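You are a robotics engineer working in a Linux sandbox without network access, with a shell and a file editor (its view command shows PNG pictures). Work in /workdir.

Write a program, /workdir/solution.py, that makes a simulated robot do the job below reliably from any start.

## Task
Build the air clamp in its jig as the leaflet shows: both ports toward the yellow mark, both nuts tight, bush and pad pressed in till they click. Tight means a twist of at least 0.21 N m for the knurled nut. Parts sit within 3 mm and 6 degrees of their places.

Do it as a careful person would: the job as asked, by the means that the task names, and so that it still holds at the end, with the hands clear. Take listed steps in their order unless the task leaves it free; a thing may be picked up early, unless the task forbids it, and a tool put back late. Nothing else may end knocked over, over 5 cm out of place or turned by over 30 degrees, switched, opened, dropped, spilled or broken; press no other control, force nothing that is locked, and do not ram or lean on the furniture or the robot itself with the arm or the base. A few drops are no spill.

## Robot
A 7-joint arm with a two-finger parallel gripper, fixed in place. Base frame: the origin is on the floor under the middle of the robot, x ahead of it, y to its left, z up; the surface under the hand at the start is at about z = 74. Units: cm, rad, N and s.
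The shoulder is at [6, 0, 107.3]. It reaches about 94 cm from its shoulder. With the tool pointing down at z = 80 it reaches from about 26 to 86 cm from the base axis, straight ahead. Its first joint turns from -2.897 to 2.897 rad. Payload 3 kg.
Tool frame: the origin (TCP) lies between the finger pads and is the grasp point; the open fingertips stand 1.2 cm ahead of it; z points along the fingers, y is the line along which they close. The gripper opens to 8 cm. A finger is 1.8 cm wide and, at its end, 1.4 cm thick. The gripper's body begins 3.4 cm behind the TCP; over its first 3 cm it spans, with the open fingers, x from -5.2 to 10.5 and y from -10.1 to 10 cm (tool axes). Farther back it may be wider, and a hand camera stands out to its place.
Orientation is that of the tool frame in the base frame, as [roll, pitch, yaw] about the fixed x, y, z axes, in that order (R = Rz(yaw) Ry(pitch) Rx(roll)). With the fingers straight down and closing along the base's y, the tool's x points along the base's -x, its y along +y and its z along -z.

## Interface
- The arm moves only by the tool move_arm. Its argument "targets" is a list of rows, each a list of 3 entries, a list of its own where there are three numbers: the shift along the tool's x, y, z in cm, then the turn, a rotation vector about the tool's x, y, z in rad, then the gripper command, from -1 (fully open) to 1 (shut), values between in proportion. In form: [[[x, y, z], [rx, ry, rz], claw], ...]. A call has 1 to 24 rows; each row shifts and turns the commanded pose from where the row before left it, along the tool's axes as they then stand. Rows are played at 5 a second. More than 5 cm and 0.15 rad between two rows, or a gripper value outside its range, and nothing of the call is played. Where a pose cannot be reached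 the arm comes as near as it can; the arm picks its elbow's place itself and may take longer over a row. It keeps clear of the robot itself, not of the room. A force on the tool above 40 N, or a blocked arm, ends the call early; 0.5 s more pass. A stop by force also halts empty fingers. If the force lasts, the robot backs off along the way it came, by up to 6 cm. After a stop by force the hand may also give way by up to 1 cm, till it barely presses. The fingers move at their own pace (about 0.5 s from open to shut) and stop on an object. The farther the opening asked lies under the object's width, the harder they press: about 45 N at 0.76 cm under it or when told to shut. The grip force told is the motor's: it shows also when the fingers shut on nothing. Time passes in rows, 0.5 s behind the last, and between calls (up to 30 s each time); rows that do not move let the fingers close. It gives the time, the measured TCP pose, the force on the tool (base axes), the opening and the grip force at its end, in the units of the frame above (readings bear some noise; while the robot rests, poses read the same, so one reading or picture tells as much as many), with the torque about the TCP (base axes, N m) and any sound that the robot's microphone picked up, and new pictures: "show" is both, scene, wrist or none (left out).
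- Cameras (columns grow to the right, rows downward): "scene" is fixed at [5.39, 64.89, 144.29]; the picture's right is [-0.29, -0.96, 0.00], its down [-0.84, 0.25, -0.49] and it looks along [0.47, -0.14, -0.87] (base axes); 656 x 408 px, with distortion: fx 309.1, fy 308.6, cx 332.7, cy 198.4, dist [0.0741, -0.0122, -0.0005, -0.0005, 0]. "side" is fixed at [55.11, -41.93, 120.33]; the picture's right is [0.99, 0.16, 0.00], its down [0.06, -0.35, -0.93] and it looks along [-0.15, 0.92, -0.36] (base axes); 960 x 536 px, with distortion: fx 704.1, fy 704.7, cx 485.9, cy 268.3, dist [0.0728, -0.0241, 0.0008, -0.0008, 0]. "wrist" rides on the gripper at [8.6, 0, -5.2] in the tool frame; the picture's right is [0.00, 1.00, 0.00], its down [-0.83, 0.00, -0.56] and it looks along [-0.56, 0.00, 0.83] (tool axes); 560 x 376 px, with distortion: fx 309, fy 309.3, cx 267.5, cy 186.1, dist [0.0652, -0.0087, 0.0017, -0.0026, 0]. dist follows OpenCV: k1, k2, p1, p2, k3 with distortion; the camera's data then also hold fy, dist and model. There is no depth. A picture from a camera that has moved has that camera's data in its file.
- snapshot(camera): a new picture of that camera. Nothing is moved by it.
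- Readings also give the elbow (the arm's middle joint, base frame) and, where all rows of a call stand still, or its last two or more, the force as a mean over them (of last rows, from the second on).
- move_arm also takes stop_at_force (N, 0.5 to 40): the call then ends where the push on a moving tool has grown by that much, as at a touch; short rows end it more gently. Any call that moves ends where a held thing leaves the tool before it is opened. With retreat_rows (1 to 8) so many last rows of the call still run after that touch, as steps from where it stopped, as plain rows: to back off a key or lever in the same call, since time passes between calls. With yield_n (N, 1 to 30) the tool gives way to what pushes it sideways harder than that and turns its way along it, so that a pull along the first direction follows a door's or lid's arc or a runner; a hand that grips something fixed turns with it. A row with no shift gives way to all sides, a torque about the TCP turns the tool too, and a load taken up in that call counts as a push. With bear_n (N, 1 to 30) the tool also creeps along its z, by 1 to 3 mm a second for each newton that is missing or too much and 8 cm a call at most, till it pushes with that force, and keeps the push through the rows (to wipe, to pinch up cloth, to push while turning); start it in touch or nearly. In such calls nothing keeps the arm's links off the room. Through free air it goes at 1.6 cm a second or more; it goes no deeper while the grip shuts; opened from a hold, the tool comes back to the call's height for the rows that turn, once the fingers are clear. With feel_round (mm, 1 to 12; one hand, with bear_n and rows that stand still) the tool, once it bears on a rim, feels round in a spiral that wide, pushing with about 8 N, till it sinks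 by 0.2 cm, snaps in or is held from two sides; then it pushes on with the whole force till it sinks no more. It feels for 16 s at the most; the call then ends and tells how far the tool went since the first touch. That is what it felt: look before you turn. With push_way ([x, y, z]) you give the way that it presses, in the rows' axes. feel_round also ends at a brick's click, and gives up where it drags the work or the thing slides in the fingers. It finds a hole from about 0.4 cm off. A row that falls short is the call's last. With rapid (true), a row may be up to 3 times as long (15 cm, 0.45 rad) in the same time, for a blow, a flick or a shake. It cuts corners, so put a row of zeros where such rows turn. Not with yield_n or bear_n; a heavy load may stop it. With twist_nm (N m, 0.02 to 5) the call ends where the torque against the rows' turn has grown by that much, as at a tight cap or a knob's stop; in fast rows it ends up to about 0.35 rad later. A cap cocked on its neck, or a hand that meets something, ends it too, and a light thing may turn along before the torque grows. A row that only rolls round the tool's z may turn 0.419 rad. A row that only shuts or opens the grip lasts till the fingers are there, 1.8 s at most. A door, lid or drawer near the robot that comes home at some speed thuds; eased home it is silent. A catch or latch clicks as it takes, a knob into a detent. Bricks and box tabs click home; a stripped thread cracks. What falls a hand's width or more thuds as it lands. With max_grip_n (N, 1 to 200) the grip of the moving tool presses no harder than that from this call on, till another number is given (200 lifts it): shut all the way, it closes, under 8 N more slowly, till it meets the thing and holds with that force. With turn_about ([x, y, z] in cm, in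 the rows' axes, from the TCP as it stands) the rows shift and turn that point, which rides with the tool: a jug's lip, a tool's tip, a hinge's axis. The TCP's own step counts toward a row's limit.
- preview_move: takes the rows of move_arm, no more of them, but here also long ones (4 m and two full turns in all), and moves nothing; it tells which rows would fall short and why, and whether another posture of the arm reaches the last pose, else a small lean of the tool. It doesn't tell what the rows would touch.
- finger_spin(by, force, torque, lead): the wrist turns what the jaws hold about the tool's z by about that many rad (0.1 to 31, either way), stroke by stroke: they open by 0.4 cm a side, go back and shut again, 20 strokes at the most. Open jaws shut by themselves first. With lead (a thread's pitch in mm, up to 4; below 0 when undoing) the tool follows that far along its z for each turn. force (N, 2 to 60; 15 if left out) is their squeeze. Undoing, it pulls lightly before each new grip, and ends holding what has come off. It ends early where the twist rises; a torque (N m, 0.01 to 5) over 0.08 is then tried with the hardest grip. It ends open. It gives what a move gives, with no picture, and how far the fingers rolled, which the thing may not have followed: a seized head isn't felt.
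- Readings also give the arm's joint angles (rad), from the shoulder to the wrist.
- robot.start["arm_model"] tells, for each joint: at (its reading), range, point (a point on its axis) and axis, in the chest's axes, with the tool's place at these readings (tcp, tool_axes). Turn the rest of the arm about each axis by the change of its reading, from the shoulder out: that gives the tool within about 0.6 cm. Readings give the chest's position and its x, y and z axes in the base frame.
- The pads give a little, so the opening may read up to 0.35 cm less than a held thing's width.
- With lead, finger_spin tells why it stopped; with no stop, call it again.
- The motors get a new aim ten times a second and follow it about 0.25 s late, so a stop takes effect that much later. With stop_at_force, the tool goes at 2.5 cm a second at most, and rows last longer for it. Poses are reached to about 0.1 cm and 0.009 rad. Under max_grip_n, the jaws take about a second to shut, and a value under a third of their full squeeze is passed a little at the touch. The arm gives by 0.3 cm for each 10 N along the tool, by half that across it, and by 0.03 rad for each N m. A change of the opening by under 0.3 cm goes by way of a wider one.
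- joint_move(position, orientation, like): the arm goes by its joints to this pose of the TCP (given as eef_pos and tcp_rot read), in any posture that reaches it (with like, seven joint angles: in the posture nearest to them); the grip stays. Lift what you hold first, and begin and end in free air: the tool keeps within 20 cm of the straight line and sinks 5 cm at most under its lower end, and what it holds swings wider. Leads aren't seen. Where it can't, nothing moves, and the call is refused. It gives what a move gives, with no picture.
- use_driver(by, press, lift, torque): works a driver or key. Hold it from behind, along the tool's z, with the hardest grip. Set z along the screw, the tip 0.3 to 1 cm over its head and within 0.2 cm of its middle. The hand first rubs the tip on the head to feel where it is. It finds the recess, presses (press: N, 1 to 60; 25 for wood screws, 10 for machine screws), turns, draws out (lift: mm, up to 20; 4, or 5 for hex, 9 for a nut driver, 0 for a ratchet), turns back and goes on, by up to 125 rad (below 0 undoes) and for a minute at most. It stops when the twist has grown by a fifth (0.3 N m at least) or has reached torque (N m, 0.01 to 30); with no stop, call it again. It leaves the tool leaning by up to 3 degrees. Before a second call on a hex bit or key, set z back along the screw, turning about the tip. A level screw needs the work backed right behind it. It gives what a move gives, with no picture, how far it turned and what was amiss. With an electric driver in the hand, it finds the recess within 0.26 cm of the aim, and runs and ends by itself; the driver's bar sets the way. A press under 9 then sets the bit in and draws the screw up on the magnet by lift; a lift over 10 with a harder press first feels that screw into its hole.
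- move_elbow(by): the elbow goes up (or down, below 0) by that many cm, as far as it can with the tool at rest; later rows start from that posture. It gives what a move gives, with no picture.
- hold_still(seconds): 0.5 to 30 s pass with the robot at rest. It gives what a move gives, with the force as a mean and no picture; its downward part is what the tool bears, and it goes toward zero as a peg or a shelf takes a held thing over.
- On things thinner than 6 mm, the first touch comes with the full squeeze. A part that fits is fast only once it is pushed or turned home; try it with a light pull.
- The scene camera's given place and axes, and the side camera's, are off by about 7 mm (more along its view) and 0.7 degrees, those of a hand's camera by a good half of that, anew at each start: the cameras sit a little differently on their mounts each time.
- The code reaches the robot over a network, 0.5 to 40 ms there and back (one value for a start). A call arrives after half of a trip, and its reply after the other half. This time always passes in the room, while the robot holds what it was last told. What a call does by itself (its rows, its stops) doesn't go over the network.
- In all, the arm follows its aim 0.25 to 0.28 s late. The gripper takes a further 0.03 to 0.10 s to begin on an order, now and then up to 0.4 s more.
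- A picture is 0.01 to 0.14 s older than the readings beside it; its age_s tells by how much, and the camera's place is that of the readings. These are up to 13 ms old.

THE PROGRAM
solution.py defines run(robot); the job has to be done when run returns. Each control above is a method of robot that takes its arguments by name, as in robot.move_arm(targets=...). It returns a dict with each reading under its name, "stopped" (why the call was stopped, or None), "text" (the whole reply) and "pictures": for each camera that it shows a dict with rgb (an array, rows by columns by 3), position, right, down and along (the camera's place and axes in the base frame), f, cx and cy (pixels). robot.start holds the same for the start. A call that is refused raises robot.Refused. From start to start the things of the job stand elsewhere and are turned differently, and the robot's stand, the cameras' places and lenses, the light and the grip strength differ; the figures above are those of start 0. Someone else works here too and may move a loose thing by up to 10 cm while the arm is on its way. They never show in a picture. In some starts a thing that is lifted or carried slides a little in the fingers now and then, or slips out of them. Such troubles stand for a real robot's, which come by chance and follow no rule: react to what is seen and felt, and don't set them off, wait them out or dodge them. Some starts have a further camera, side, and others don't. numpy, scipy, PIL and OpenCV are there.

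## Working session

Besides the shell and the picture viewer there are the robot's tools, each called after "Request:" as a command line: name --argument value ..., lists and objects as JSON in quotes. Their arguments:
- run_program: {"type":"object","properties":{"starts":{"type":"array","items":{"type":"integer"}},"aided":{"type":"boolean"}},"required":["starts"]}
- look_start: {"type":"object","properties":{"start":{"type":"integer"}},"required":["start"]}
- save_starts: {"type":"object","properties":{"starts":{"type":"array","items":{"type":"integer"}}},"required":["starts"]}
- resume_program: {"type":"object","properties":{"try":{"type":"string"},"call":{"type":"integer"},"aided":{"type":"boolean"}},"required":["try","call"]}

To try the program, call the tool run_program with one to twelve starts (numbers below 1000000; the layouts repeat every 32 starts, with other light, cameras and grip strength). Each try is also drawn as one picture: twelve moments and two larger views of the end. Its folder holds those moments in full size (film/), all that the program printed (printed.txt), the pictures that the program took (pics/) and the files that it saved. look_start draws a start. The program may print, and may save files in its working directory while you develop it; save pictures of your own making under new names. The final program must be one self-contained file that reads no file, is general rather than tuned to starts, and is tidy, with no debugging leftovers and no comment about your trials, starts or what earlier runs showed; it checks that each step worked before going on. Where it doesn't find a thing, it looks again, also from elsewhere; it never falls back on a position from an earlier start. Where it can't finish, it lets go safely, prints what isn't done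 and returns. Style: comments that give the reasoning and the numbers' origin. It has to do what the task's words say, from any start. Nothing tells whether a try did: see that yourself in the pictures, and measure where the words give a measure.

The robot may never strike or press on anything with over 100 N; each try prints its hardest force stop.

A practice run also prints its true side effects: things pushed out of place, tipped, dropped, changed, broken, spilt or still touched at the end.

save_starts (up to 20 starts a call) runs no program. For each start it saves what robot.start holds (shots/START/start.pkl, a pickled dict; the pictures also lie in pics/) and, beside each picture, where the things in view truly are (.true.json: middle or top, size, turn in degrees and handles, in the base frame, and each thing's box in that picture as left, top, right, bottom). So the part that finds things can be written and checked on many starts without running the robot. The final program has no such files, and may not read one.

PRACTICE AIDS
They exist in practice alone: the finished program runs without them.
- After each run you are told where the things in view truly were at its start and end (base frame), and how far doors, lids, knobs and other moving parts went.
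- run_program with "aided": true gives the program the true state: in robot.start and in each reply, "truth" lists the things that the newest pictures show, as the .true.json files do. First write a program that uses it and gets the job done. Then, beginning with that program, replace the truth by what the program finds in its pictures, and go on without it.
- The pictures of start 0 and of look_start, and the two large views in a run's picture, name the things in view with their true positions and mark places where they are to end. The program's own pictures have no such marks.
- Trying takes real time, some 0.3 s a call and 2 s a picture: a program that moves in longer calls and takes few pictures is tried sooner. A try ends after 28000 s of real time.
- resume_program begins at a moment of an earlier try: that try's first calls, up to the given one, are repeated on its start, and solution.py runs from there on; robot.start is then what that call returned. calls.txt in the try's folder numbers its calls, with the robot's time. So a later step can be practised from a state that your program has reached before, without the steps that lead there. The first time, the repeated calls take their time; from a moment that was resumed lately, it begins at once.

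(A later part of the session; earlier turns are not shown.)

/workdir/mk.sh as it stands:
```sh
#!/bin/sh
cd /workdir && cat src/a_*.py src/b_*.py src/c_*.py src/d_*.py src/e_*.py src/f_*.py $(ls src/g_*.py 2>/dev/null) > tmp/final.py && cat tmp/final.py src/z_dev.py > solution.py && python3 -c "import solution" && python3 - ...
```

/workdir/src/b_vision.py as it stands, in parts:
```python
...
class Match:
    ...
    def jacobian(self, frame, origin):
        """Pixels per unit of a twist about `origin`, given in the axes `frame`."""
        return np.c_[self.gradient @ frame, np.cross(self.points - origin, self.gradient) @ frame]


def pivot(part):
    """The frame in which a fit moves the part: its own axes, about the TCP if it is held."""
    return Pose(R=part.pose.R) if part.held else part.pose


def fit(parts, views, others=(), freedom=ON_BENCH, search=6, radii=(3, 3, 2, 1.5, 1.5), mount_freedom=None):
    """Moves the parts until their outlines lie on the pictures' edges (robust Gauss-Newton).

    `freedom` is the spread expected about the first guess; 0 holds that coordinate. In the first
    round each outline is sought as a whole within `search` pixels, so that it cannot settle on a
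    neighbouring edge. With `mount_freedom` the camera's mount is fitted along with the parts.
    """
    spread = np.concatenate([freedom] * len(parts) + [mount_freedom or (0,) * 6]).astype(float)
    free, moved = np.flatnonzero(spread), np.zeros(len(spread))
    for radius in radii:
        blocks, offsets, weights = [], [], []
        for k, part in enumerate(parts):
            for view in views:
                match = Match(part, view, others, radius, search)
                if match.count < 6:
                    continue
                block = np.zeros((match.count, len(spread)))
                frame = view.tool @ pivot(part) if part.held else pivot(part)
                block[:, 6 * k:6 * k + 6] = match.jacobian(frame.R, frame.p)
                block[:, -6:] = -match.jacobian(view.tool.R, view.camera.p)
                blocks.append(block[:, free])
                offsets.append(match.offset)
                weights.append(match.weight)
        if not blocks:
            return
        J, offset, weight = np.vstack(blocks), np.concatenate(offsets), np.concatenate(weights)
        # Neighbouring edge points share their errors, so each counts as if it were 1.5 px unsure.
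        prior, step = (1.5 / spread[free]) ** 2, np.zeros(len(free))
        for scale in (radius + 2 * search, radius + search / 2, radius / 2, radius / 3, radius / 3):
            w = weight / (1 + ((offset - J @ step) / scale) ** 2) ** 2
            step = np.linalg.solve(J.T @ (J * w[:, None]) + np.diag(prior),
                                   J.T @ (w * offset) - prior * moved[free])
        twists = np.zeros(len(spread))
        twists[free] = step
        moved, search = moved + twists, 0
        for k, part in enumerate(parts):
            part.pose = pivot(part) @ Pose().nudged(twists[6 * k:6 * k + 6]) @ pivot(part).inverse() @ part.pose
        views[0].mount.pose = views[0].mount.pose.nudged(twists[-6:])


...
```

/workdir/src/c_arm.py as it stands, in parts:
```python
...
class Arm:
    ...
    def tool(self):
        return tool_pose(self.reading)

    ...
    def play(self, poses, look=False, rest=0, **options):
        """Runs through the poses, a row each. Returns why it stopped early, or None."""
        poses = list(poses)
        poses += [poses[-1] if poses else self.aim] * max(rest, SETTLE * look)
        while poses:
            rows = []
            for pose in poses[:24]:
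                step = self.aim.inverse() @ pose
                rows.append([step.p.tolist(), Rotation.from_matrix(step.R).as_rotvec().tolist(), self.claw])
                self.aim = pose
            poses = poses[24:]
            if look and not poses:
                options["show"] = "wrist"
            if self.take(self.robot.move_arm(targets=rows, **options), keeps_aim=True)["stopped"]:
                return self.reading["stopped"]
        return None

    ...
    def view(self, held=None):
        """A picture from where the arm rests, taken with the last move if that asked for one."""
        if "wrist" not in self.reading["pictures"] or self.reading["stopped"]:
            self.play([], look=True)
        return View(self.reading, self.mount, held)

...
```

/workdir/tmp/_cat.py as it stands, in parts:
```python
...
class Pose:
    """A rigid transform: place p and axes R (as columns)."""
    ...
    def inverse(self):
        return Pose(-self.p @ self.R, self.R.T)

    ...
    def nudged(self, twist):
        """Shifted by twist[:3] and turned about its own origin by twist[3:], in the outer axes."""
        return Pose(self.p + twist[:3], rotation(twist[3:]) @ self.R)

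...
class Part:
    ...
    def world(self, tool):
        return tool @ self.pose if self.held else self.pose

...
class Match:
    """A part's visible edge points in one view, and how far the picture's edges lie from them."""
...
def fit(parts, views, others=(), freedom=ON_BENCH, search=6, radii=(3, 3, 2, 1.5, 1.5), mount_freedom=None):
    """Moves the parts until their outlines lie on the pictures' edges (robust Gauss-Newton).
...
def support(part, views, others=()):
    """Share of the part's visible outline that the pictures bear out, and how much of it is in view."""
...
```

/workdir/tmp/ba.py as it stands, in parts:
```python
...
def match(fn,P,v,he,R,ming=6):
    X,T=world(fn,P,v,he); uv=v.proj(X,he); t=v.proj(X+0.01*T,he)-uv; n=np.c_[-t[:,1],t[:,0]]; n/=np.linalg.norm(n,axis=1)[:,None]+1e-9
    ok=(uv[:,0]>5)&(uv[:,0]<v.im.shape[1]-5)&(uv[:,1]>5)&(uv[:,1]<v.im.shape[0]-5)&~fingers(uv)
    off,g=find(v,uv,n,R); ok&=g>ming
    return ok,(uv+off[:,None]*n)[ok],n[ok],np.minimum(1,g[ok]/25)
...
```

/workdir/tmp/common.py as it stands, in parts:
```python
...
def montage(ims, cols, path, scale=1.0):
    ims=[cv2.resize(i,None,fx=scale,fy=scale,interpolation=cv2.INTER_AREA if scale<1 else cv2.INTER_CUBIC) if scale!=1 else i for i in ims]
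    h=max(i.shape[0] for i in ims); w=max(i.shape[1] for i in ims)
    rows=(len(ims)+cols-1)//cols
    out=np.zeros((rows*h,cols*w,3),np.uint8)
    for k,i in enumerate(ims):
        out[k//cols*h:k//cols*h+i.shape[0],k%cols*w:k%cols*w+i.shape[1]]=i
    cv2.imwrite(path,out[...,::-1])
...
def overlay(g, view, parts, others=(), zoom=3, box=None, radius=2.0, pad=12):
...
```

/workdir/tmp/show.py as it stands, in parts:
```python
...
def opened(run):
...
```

View /workdir/tmp/o.png

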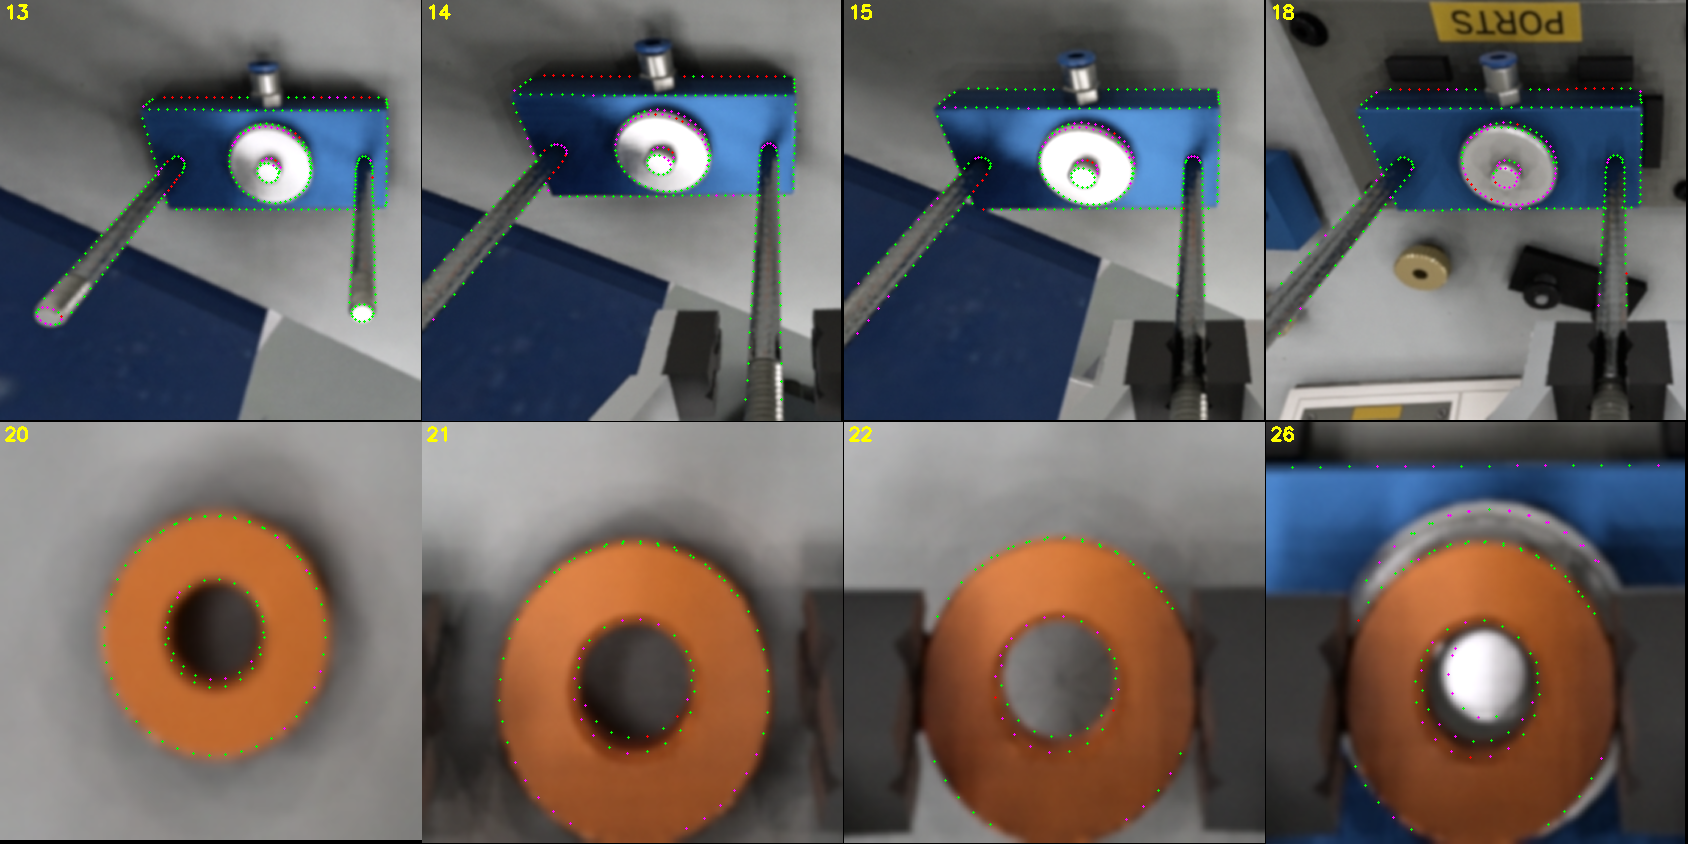

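```bash
cd /workdir/tmp && cat > t11.py <<'E'
from show import *
D,get=opened('010_start32')
v,f,o=get(16); v0,f0,_=get(15); p=f0[0]; p0=p.pose
print(support(p,[v],o))
m=Match(p,v,o,3,14); print(m.count,np.percentile(m.offset,[5,25,50,75,95]),np.abs(m.gradient).max())
for n in range(1,6):
    p.pose=p0; fit([p],[v],o,(0.2,0.2,0.3,0.05,0.05,0.02),search=14,radii=(3,3,2,1.5,1.5)[:n]); print(n,p.pose.p,support(p,[v],o))
p.pose=p0
montage([overlay(g,v,[p],o,zoom=2.5)],1,'o.png')
E
python3 t11.py
```

```text
(np.float64(0.6934306569343066), np.float64(0.8130563798219584))
274 [-1.07 -0.11  0.43  1.06  2.07] 30.170079951421943
1 [ 0.03 -4.34 11.57] (np.float64(0.7773722627737226), np.float64(0.8130563798219584))
2 [ 0.04 -4.3  11.54] (np.float64(0.6690909090909091), np.float64(0.8160237388724035))
3 [ 0.09 -4.21 11.4 ] (np.float64(0.4763636363636364), np.float64(0.8184523809523809))
4 [ 0.15 -3.91 11.16] (np.float64(0.2597864768683274), np.float64(0.8338278931750742))
5 [ 0.11 -3.14 10.65] (np.float64(0.19732441471571907), np.float64(0.8820058997050148))
```

```bash
cd /workdir && python3 - <<'E'
p='/workdir/src/b_vision.py'; s=open(p).read()
s=s.replace('''            part.pose = pivot(part) @ Pose().nudged(twists[6 * k:6 * k + 6]) @ pivot(part).inverse() @ part.pose
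''','''            twist = (twists[6 * k:6 * k + 6].reshape(2, 3) @ part.pose.R.T).ravel()
            part.pose = Pose().nudged(twist) @ part.pose if part.held else part.pose.nudged(twist)
''')
s=s.replace('''                frame = view.tool @ pivot(part) if part.held else pivot(part)
                block[:, 6 * k:6 * k + 6] = match.jacobian(frame.R, frame.p)
''','''                pose = part.world(view.tool)         # it moves along its own axes; held, about the TCP
                block[:, 6 * k:6 * k + 6] = match.jacobian(pose.R, view.tool.p if part.held else pose.p)
''')
a=s.index('def pivot'); b=s.index('def fit(parts')
s=s[:a]+s[b:]
open(p,'w').write(s)
p='/workdir/src/c_arm.py'; s=open(p).read()
s=s.replace('''                self.aim = pose
''','''                self.aim = Pose(pose.p, Rotation.from_matrix(pose.R).as_matrix())
''')
open(p,'w').write(s)
E
./mk.sh; cd tmp; python3 t11.py
```

```text
(np.float64(0.6934306569343066), np.float64(0.8130563798219584))
274 [-1.07 -0.11  0.43  1.06  2.07] 30.170079951421943
1 [ 0.03 -4.35 11.58] (np.float64(0.7591240875912408), np.float64(0.8130563798219584))
2 [ 0.02 -4.35 11.59] (np.float64(0.7627737226277372), np.float64(0.8130563798219584))
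3 [ 0.02 -4.35 11.59] (np.float64(0.7664233576642335), np.float64(0.8130563798219584))
4 [ 0.03 -4.35 11.59] (np.float64(0.7554744525547445), np.float64(0.8130563798219584))
5 [ 0.03 -4.35 11.59] (np.float64(0.7554744525547445), np.float64(0.8130563798219584))
```

Request:
run_program --starts '[32,35]'

```text
start 32: the program ran to its end; ended at 98 s after 31 calls; force stops 1, the hardest at 40 N; side effects: none; picture: runs/011_start32/film.png
truly, at the start (base frame, cm): rear end block middle [32.3, 65.2, 80.6], turned 78.0 degrees; buffer ring middle [38.7, 57.0, 74.4], turned 3.0 degrees; cylinder barrel middle [41.4, 29.5, 78.0], turned -158.0 degrees; piston rod middle [21.5, 51.7, 80.3], turned 136.0 degrees; stroke spacer middle [60.7, 27.0, 75.0], turned -82.0 degrees; buffer ring middle [47.9, 55.6, 74.4], turned 137.0 degrees; front end block middle [65.3, 32.6, 75.3], turned 131.0 degrees; flat washer middle [56.0, 53.6, 76.0], turned -69.0 degrees; flat washer middle [57.6, 49.5, 76.0], turned -69.0 degrees; rod bush middle [31.0, 51.1, 75.1], turned 93.0 degrees; pressure pad middle [80.5, 37.9, 75.0], turned 173.0 degrees; knurled nut middle [61.2, 43.3, 74.9], turned 20.0 degrees; knurled nut middle [71.7, 38.6, 74.9], turned 58.0 degrees
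truly, at the end (base frame, cm): rear end block middle [49.2, 41.5, 81.6], turned -45.0 degrees; buffer ring middle [38.7, 57.0, 74.4], turned 3.0 degrees; cylinder barrel middle [41.4, 29.5, 78.0], turned -158.0 degrees; piston rod middle [21.5, 51.7, 80.3], turned 136.0 degrees; stroke spacer middle [60.7, 27.0, 75.0], turned -82.0 degrees; buffer ring middle [47.9, 55.6, 74.4], turned 137.0 degrees; front end block middle [65.3, 32.6, 75.3], turned 131.0 degrees; flat washer middle [56.0, 53.6, 76.0], turned -69.0 degrees; flat washer middle [57.6, 49.5, 76.0], turned -69.0 degrees; rod bush middle [31.0, 51.1, 75.1], turned 93.0 degrees; pressure pad middle [80.5, 37.9, 75.0], turned 173.0 degrees; knurled nut middle [61.2, 43.3, 74.9], turned 20.0 degrees; knurled nut middle [71.7, 38.6, 74.9], turned 58.0 degrees; washer holder middle [56.8, 51.5, 75.2], turned -69.0 degrees; leaflet middle [71.8, 64.5, 87.3], turned -44.0 degrees
Not done: touched something

start 35: the program ran to its end; ended at 347 s after 137 calls; force stops 0; side effects: none; picture: runs/011_start35/film.png
truly, at the start (base frame, cm): rear end block middle [35.8, 67.1, 80.6], turned 110.0 degrees; buffer ring middle [21.2, 49.7, 74.4], turned 77.0 degrees; cylinder barrel middle [50.9, 58.9, 78.0], turned -6.0 degrees; piston rod middle [22.8, 63.0, 80.3], turned 112.0 degrees; stroke spacer middle [55.0, 26.5, 75.0], turned -91.0 degrees; buffer ring middle [34.2, 40.2, 74.4], turned 66.0 degrees; front end block middle [59.7, 9.8, 75.3], turned 49.0 degrees; flat washer middle [62.9, 47.8, 76.0], turned -64.0 degrees; flat washer middle [64.8, 43.9, 76.0], turned -64.0 degrees; rod bush middle [21.3, 40.3, 75.1], turned 148.0 degrees; pressure pad middle [35.5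, 47.9, 75.0], turned -172.0 degrees; knurled nut middle [42.1, 19.7, 74.9], turned -173.0 degrees; knurled nut middle [44.7, 29.7, 74.9], turned 61.0 degrees
truly, at the end (base frame, cm): rear end block middle [49.3, 41.4, 81.6], turned -45.0 degrees; buffer ring middle [50.0, 42.0, 82.4], turned 51.0 degrees; cylinder barrel middle [49.9, 42.0, 81.0], turned -16.0 degrees; piston rod middle [49.9, 42.0, 84.7], turned 68.0 degrees; stroke spacer middle [49.9, 42.0, 81.0], turned -75.0 degrees; buffer ring middle [49.9, 42.1, 78.0], turned 80.0 degrees; front end block middle [49.4, 41.4, 85.7], turned -45.0 degrees; flat washer middle [62.9, 47.8, 76.0], turned -64.0 degrees; flat washer middle [64.8, 43.9, 76.0], turned -64.0 degrees; rod bush middle [50.0, 42.0, 86.8], turned 123.0 degrees; pressure pad middle [35.5, 47.9, 75.0], turned -172.0 degrees; knurled nut middle [42.1, 19.7, 74.9], turned -173.0 degrees; knurled nut middle [44.7, 29.7, 74.9], turned 61.0 degrees; washer holder middle [63.8, 45.8, 75.2], turned -64.0 degrees; leaflet middle [73.5, 62.3, 87.3], turned -49.0 degrees
truly, parts that move: top tool cabinet drawer slides from 0 (shut) to 375 (open) mm: 0 at the start, 0 to 0 on the way, 0 at the end
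```

```bash
cd /workdir && sed -n '/> pick ring/,$p' runs/011_start32/log.txt | cut -c1-250; cat > tmp/lg.sh <<'E'
#!/bin/sh
# lg.sh RUN from-pattern [to-pattern]
f=$(ls /workdir/runs/$1*/log.txt)
sed -n "/$2/,/${3:-^cpu}/p" $f | grep -v '^[<>] plan\|^< install\|^< line_up\|^< pick\|^> lower' | sed "s/move_arm //; s/{'show': 'wrist'}/L/; s/, 'show': 'wrist'}/ L/; s/{'stop_at_force': /saf/; s/the force on the tool changed by as much as was asked.*/TOUCH/; s/   */ /g; s/\[ /[/g; s/0\.\([0-9][0-9]\)/.\1/g" | cut -c1-${W:-170}
E
chmod +x tmp/lg.sh; tmp/lg.sh 011_start35 '> install barrel' | grep -v '#.* [0-9]*  *-> ' 
```

```text
> pick ring
   #28 t85 move_arm 2  -> -4.48 0.17 91.47  F[-0. -1.  0.] M[ 0.01 -0.02  0.05] op 1.37  
   #29 t90 move_arm 24  -> -14.85 2.06 91.48  F[-0.  1. -1.] M[0.02 0.02 0.02] op 3.93  
   #30 t94 move_arm 17 {'show': 'wrist'} -> -18.23 2.28 82.24  F[1. 0. 0.] M[ 0.03 -0.04 -0.01] op 3.93  
      fit v19/1 ring (-18.43 2.67 73.96 | yaw 46.7 tilt 0.0 0.0) d[-0.   -0.01  0.  ] sup 0.93/1.00 
   #31 t98 move_arm 18 {'stop_at_force': 8.0, 'show': 'wrist'} -> -18.33 2.36 75.53  F[-1. -1.  1.] M[ 0.01 -0.03 -0.02] op 3.93 stopped in row 16: the force on the tool passed its limit at 40 N (the readings are from after the stop); the commanded p
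cpu 14 calls 31 views 20
> install barrel 78.34
> pick barrel
 #47 t133 2 L -> -11.28 12.62 88.39 F[-0. 1. -1.] M[.02 0. .01] op 5.87 
 fit v27/1 barrel (-11.20 12.65 74.02 | yaw 40.4 tilt 0.0 0.0) d[-0. -.04 0. ] sup .76/1.00 
 #48 t137 18 saf8.0 L -> -11.26 12.59 81.39 F[0. 0. 0.] M[-.04 -.01 0. ] op 5.87 
 fit v28/2 barrel (-11.21 12.68 74.02 | yaw 38.8 tilt 0.0 0.0) d[.01 .02 0. ] sup .54/.76 
 #51 t141 7 L -> -11.26 12.59 84.51 F[0. -0. -1.] M[.01 -.03 -.04] op 4.68 
 fit v29/1 barrel (-11.21 12.56 77.11 | yaw 38.9 tilt -0.1 -0.0) d[.11 0. -.09] sup .85/.67 hand [.08 -.05 7.4 ]
 fit v29/1 barrel (-11.24 12.59 77.03 | yaw 38.8 tilt -0.4 0.1) d[.07 -.01 -0. ] sup .68/.70 hand [.04 -.07 7.48]
> line_up 78.34
 #53 t147 15 L -> .12 -.02 88.62 F[-0. 0. -1.] M[-.03 .01 0. ] op 4.68 
 fit v30/1 barrel (.13 -.07 81.23 | yaw 28.4 tilt 0.2 0.0) d[.05 .02 -.09] sup .90/.67 hand [.09 -.05 7.39]
 fit v30/1 barrel (.11 -.05 81.14 | yaw 28.4 tilt -0.1 0.3) d[.03 .02 -0. ] sup .80/.67 hand [.06 -.05 7.48]
 fit v30/1 rear block (.08 .02 75.04 | yaw -0.0 tilt 0.0 0.0) d[-.01 -.02 0. ] sup .67/.50 
 #54 t149 9 saf6.0 L -> .07 -.04 86.10 F[1. 1. -1.] M[.01 .02 .01] op 4.68 
 fit v31/1 barrel (.03 -.05 78.70 | yaw 28.4 tilt 0.6 -0.3) d[.02 0. -.09] sup .88/.67 hand [.09 -.05 7.4 ]
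 fit v31/1 barrel (.02 -.04 78.62 | yaw 28.4 tilt 0.2 0.1) d[.01 0. -0. ] sup .71/.67 hand [.07 -.05 7.48]
 fit v31/2 rear block (.07 .02 75.04 | yaw -0.1 tilt 0.0 0.0) d[-0. 0. 0.] sup .74/.42 
 #56 t153 10 saf6.0} -> .07 .09 84.50 F[-0. -0. 3.] M[0. -.03 -.02] op 4.68 
< lower held (.03 .10 77.02 | yaw 28.4 tilt 0.1 -0.0) False
> let_go
 #58 t158 14 saf10.0 L -> .16 .12 89.18 F[1. -1. 0.] M[.01 -.01 0. ] op 5.27 
 fit v32/1 barrel (.07 .02 77.07 | yaw 0.0 tilt 0.0 0.0) d[-0. -0. .03] sup .83/.88 
< let_go [.83 .88]
> install piston 85.07
> pick piston
 #60 t165 18 L -> -33.93 -4.37 91.94 F[0. -0. -0.] M[.01 .02 -.02] op 2.80 
 fit v33/1 piston (-33.87 -4.28 74.02 | yaw 43.5 tilt 0.0 0.0) d[.08 -.05 0. ] sup .73/1.00 
 #61 t169 18 saf8.0 L -> -33.83 -4.38 84.92 F[0. 0. -1.] M[.01 0. -.02] op 2.80 
 fit v34/2 piston (-33.89 -4.31 74.02 | yaw 43.7 tilt 0.0 0.0) d[-.03 -.01 0. ] sup .76/.88 
 #64 t173 7 L -> -33.88 -4.33 88.00 F[-0. -1. -2.] M[.01 .02 -.01] op 1.20 
 fit v35/1 piston (-34.01 -4.38 76.85 | yaw 43.7 tilt 0.9 0.2) d[-.13 .01 .15] sup .83/.79 hand [-.09 -.02 11.15]
 fit v35/1 piston (-33.89 -4.36 77.00 | yaw 43.7 tilt 0.1 0.1) d[-.02 0. 0. ] sup .80/.77 hand [.03 -.03 11. ]
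> line_up 85.07
 #66 t179 17 L -> .16 .03 98.85 F[1. 0. -2.] M[.02 .02 0. ] op 1.20 
 fit v36/1 piston (.03 -.01 87.80 | yaw 0.5 tilt 0.6 0.2) d[-.07 .04 .04] sup .87/.77 hand [-.04 0. 11.05]
 fit v36/1 piston (.05 -.02 87.85 | yaw 0.5 tilt 0.4 0.3) d[-.05 .03 0. ] sup .86/.77 hand [-.02 -0. 11. ]
 fit v36/1 barrel (.12 .01 77.07 | yaw 0.0 tilt 0.0 0.0) d[.03 -.04 0. ] sup .89/.55 
 #67 t182 9 saf6.0 L -> .16 .03 96.26 F[-0. 0. -1.] M[-.01 0. .02] op 1.20 
 fit v37/1 piston (.05 -.02 85.26 | yaw 0.4 tilt 0.5 0.3) d[-0. .01 -0. ] sup .82/.77 hand [-.02 0. 11. ]
 fit v37/1 piston (.04 -.02 85.26 | yaw 0.4 tilt 0.5 0.3) d[-0. 0. -0.] sup .83/.77 hand [-.02 0. 11. ]
 fit v37/2 barrel (.12 -.01 77.07 | yaw 0.0 tilt 0.0 0.0) d[-.01 -.01 0. ] sup .79/.53 
 #73 t193 24 saf6.0} -> .27 .01 9.47 F[-0. 1. -2.] M[.03 .03 -.01] op 1.20 
 #74 t194 8 saf6.0} -> .24 .06 89.42 F[-0. 1. -0.] M[-.02 0. 0. ] op 1.20 stopped in row 6: TOUCH
< lower held (.13 .02 78.42 | yaw 0.5 tilt 0.4 0.2) True
> let_go
 #76 t199 14 saf10.0 L -> .30 -.02 94.34 F[0. -1. 1.] M[.02 -.02 0. ] op 1.77 
 fit v38/1 piston (.08 .02 78.39 | yaw 0.0 tilt 0.0 0.0) d[-0. .05 .02] sup .63/.46 
< let_go [.63 .46]
> install spacer 9.99 86.09
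> pick spacer
 #78 t204 15 L -> 14.66 -7.50 83.14 F[0. 0. 0.] M[0. .01 .01] op 3.55 
 fit v39/1 spacer (14.62 -7.41 74.02 | yaw 44.3 tilt 0.0 0.0) d[-.02 -.03 0. ] sup .86/1.00 
 #79 t208 18 saf8.0 L -> 14.73 -7.42 76.08 F[1. 0. 0.] M[.01 .01 .03] op 3.55 
 fit v40/2 spacer (14.63 -7.42 74.02 | yaw 44.3 tilt 0.0 0.0) d[-0. -.01 0. ] sup .51/1.00 
 #82 t213 7 L -> 14.61 -7.44 79.13 F[-0. -0. -1.] M[0. 0. .01] op 2.30 
 fit v41/1 spacer (14.57 -7.40 77.07 | yaw 44.3 tilt 0.9 -1.2) d[-.07 .01 -.01] sup .67/.72 hand [-.06 .01 2.06]
 fit v41/1 spacer (14.62 -7.44 77.06 | yaw 44.3 tilt 0.0 -0.1) d[-.01 -.02 0. ] sup .50/.72 hand [0. -.01 2.07]
> line_up 9.99
 #84 t218 11 L -> .10 -.03 96.00 F[0. 0. 0.] M[0. .01 .01] op 2.30 
 fit v42/1 spacer (.00 .04 93.86 | yaw 60.0 tilt 0.5 -0.5) d[-.14 .02 .07] sup .60/.72 hand [-.13 .01 2.14]
 fit v42/1 spacer (.06 -.01 93.93 | yaw 60.0 tilt 0.0 -0.1) d[-.06 .02 -0. ] sup .43/.73 hand [-.06 .01 2.07]
 fit v42/1 piston (.07 .02 78.39 | yaw 0.0 tilt 0.0 0.0) d[-.01 .01 0. ] sup .76/.48 
 #85 t220 9 saf6.0 L -> .19 .02 93.44 F[-1. -0. 0.] M[-.01 -.02 .02] op 2.30 
 fit v43/1 spacer (.13 .06 91.36 | yaw 60.0 tilt 1.0 -0.9) d[-.03 0. .01] sup .62/.72 hand [-.09 .01 2.08]
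 fit v43/1 spacer (.15 .04 91.37 | yaw 60.0 tilt 0.0 -0.1) d[0. 0. -0.] sup .48/.73 hand [-.06 .01 2.07]
 fit v43/2 piston (.07 .03 78.39 | yaw 0.0 tilt 0.0 0.0) d[.01 .01 0. ] sup .57/.34 
 #91 t231 24 saf6.0} -> .19 -.00 88.17 F[0. -1. 0.] M[0. .02 -.01] op 2.30 
< lower held (.14 .02 86.10 | yaw 60.0 tilt 0.0 -0.1) False
> let_go
 #93 t236 14 saf10.0 L -> .11 .02 93.06 F[0. -0. 0.] M[0. 0. .01] op 3.02 
 fit v44/1 spacer (.06 .01 79.94 | yaw -0.0 tilt 0.0 0.0) d[-.02 -0. 0. ] sup .92/.13 
< let_go [.92 .13]
> install ring 9.99 86.87
> pick ring
 #95 t242 19 L -> -25.55 -14.83 82.21 F[-0. -0. 0.] M[-.01 .01 -.04] op 4.01 
 fit v45/1 ring (-25.64 -14.81 74.02 | yaw 45.0 tilt 0.0 0.0) d[.03 -0. 0. ] sup .88/1.00 
 #96 t246 18 saf8.0 L -> -25.54 -14.72 75.21 F[1. -1. 4.] M[.01 .02 .02] op 3.99 
 fit v46/2 ring (-25.63 -14.83 74.02 | yaw 45.1 tilt 0.0 0.0) d[-.01 -.02 0. ] sup .68/1.00 
 #100 t251 7 L -> -25.66 -14.82 78.41 F[0. 1. 0.] M[-.02 -.05 0. ] op 2.84 
 fit v47/1 ring (-25.64 -14.84 77.10 | yaw 45.1 tilt 1.2 -0.5) d[-.05 .03 0. ] sup .67/.78 hand [.02 .01 1.31]
 fit v47/1 ring (-25.62 -14.85 77.11 | yaw 45.1 tilt 0.2 -0.0) d[-.02 .04 0. ] sup .63/.80 hand [.04 .01 1.3 ]
> line_up 9.99
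 #102 t257 15 L -> .09 -.04 95.11 F[0. 0. 0.] M[-.04 .04 .01] op 2.84 
 fit v48/1 ring (.11 -.07 93.81 | yaw 20.3 tilt 0.3 -0.8) d[-.02 -.01 -0. ] sup .71/.78 hand [.02 .01 1.3 ]
 fit v48/1 ring (.12 -.08 93.81 | yaw 20.3 tilt -0.2 -0.2) d[-.01 0. 0. ] sup .69/.80 hand [.03 .01 1.3 ]
 fit v48/1 piston (.07 .03 78.39 | yaw 0.0 tilt 0.0 0.0) d[-0. .01 0. ] sup .72/.42 
 #103 t260 9 saf6.0 L -> .09 -.01 92.57 F[0. 0. -1.] M[.05 -.01 .01] op 2.84 
 fit v49/1 ring (.12 -.03 91.26 | yaw 20.3 tilt 0.3 -1.0) d[-.02 -.01 0. ] sup .71/.78 hand [.01 .01 1.31]
 fit v49/1 ring (.12 -.04 91.27 | yaw 20.3 tilt 0.0 -0.3) d[-.01 -0. 0. ] sup .69/.80 hand [.02 .01 1.3 ]
 fit v49/2 piston (.07 .02 78.39 | yaw 0.0 tilt 0.0 0.0) d[-0. -.01 0. ] sup .70/.29 
 #105 t266 21 saf6.0} -> .14 .03 88.20 F[0. -0. 1.] M[0. -.04 -.01] op 2.84 
< lower held (.16 .00 86.90 | yaw 20.3 tilt 0.0 -0.3) False
> let_go
 #107 t270 14 saf10.0 L -> .11 .06 93.13 F[0. 0. 0.] M[.02 -.01 -.01] op 3.56 
 fit v50/1 ring (.11 .09 81.94 | yaw 0.0 tilt 0.0 0.0) d[.07 .02 0. ] sup .94/.20 
< let_go [.94 0.2 ]
> install front block 9.99
> pick front block
 #109 t275 19 L -> 28.72 -13.05 83.02 F[0. -0. -0.] M[.02 .01 0. ] op 6.17 
 fit v51/1 front block (28.92 -15.97 74.02 | yaw 94.3 tilt 0.0 0.0) d[.03 0. 0. ] sup .95/.91 
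 #110 t279 18 saf8.0 L -> 28.77 -13.08 76.11 F[-0. 0. -0.] M[.02 0. .02] op 6.17 
 fit v52/2 front block (28.92 -15.97 74.02 | yaw 94.2 tilt 0.0 0.0) d[-0. -0. 0.] sup .55/.63 
 #113 t284 7 L -> 28.63 -12.82 79.06 F[0. 0. -2.] M[.06 -.06 .01] op 5.01 
 fit v53/1 front block (28.87 -15.90 77.01 | yaw 94.1 tilt -1.6 -0.9) d[-.02 -.02 -.06] sup .85/.52 hand [2.76 -.01 2.48]
 fit v53/1 front block (28.84 -15.87 76.96 | yaw 94.0 tilt 0.0 -0.1) d[-.06 .01 -.01] sup .57/.57 hand [2.71 .02 2.52]
> line_up 9.99
 #115 t291 21 L -> 3.24 -.03 95.99 F[-0. 0. -3.] M[-.07 -.05 .02] op 5.01 
 fit v54/1 front block (.16 -.01 93.91 | yaw 0.2 tilt -0.7 -0.7) d[.03 .02 -.02] sup .84/.53 hand [2.75 .04 2.5 ]
 fit v54/1 front block (.18 -.03 93.88 | yaw 0.2 tilt -0.3 -0.1) d[.01 0. 0. ] sup .67/.56 hand [2.72 .02 2.53]
 fit v54/1 rear block (.07 .02 75.04 | yaw -0.1 tilt 0.0 0.0) d[0. 0. 0.] sup .00/.00 
 #116 t293 9 saf6.0 L -> 3.24 -.05 93.34 F[-0. 0. -2.] M[-.02 -.05 .02] op 5.01 
 fit v55/1 front block (.17 .00 91.25 | yaw -0.3 tilt -1.0 -1.0) d[.02 .02 -.02] sup .83/.53 hand [2.75 .05 2.5 ]
 fit v55/1 front block (.19 -.02 91.22 | yaw -0.2 tilt -0.5 -0.0) d[-0. 0. 0.] sup .70/.56 hand [2.72 .02 2.53]
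 fit v55/2 rear block (.07 .02 75.04 | yaw -0.1 tilt 0.0 0.0) d[0. 0. 0.] sup .00/.00 
 #118 t300 24 saf6.0} -> 3.20 -.06 87.72 F[-1. 2. -2.] M[.02 -0.1 .04] op 5.01 
 #119 t302 8 saf6.0} -> 3.24 -.02 86.53 F[-0. 2. 2.] M[0.1 .06 .03] op 5.01 
< lower held (.18 .02 84.43 | yaw -0.2 tilt -0.1 -0.3) False
 #120 t303 7 saf6.0} -> 3.26 -.02 86.51 F[0. 1. -3.] M[.01 -.07 -.01] op 5.01 stopped in row 3: TOUCH
< lower held (.19 .02 84.41 | yaw -0.2 tilt -0.2 -0.3) True
> let_go
 #122 t307 14 saf10.0 L -> 3.27 -.03 91.50 F[0. -0. 0.] M[.02 .04 -.01] op 5.61 
 fit v56/1 front block (.11 -.00 84.44 | yaw -0.3 tilt 0.0 0.0) d[.01 -.04 .03] sup .95/.71 
< let_go [.95 .71]
> install bush 9.99
> pick bush
 #125 t317 11 L -> -18.88 -21.48 83.61 F[1. -1. -1.] M[0. 0. .03] op 3.79 
 fit v57/1 bush (-18.89 -21.45 74.02 | yaw 44.6 tilt 0.0 0.0) d[.06 -.03 0. ] sup .78/1.00 
 #126 t321 18 saf8.0 L -> -18.95 -21.49 76.71 F[-0. 0. -0.] M[0. .01 -.04] op 3.79 
 fit v58/2 bush (-18.92 -21.44 74.02 | yaw 44.5 tilt 0.0 0.0) d[-.02 .02 0. ] sup .74/1.00 
 #128 t325 7 L -> -18.99 -21.50 79.69 F[-0. -0. -0.] M[.02 .01 0. ] op 2.53 
 fit v59/1 bush (-18.95 -21.52 77.07 | yaw 44.5 tilt 0.3 -0.1) d[.04 .06 -.06] sup .77/.81 hand [.03 -.01 2.62]
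 fit v59/1 bush (-19.01 -21.50 77.01 | yaw 44.5 tilt 0.1 -0.0) d[-.03 .05 0. ] sup .75/.81 hand [-.04 -.01 2.68]
> line_up 9.99
 #130 t330 15 L -> -.05 -.06 96.58 F[1. 1. 0.] M[-.01 -.02 .02] op 2.53 
 fit v60/1 bush (-.02 -.10 93.95 | yaw 19.9 tilt -0.1 -0.0) d[.06 .01 -.05] sup .73/.81 hand [.02 -.01 2.63]
 fit v60/1 bush (-.07 -.06 93.90 | yaw 19.9 tilt -0.1 0.1) d[-0. .01 -0. ] sup .73/.81 hand [-.04 -.01 2.68]
 fit v60/1 piston (.06 .04 78.39 | yaw 0.0 tilt 0.0 0.0) d[0. .02 0. ] sup .88/.23 
 #131 t333 9 saf6.0 L -> -.04 -.03 94.03 F[0. -0. -0.] M[0. .02 0. ] op 2.53 
 fit v61/1 bush (.00 -.09 91.41 | yaw 19.9 tilt -0.2 -0.0) d[.08 .01 -.07] sup .72/.81 hand [.04 0. 2.62]
 fit v61/1 bush (-.07 -.04 91.35 | yaw 19.9 tilt -0.0 0.1) d[-0. .01 0. ] sup .69/.81 hand [-.05 .01 2.68]
 fit v61/2 piston (.05 .04 78.39 | yaw 0.0 tilt 0.0 0.0) d[-.01 0. 0. ] sup .78/.13 
 #133 t339 24 saf6.0} -> .11 .03 88.50 F[-0. -1. -0.] M[0. 0. .03] op 2.53 
 #134 t341 4 saf6.0} -> .12 .03 88.28 F[0. -0. -0.] M[-.01 -.04 .03] op 2.53 stopped in row 4: TOUCH
< lower held (.10 .02 85.60 | yaw 19.9 tilt -0.0 0.1) True
 #135 t342 5 saf30.0} -> .12 .04 88.28 F[-3. -1. 8.] M[-.02 .02 0. ] op 2.53 
< lower held (.09 .03 85.60 | yaw 19.9 tilt -0.1 0.1) False
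> let_go
 #137 t347 14 saf10.0 L -> .21 .07 92.94 F[0. 0. 1.] M[-.02 .01 0. ] op 3.25 
 fit v62/1 bush (.14 .03 85.59 | yaw -0.0 tilt 0.0 0.0) d[.06 -.06 -.01] sup .89/.36 
< let_go [.89 .36]
< build 
cpu 19 calls 137 views 63
```

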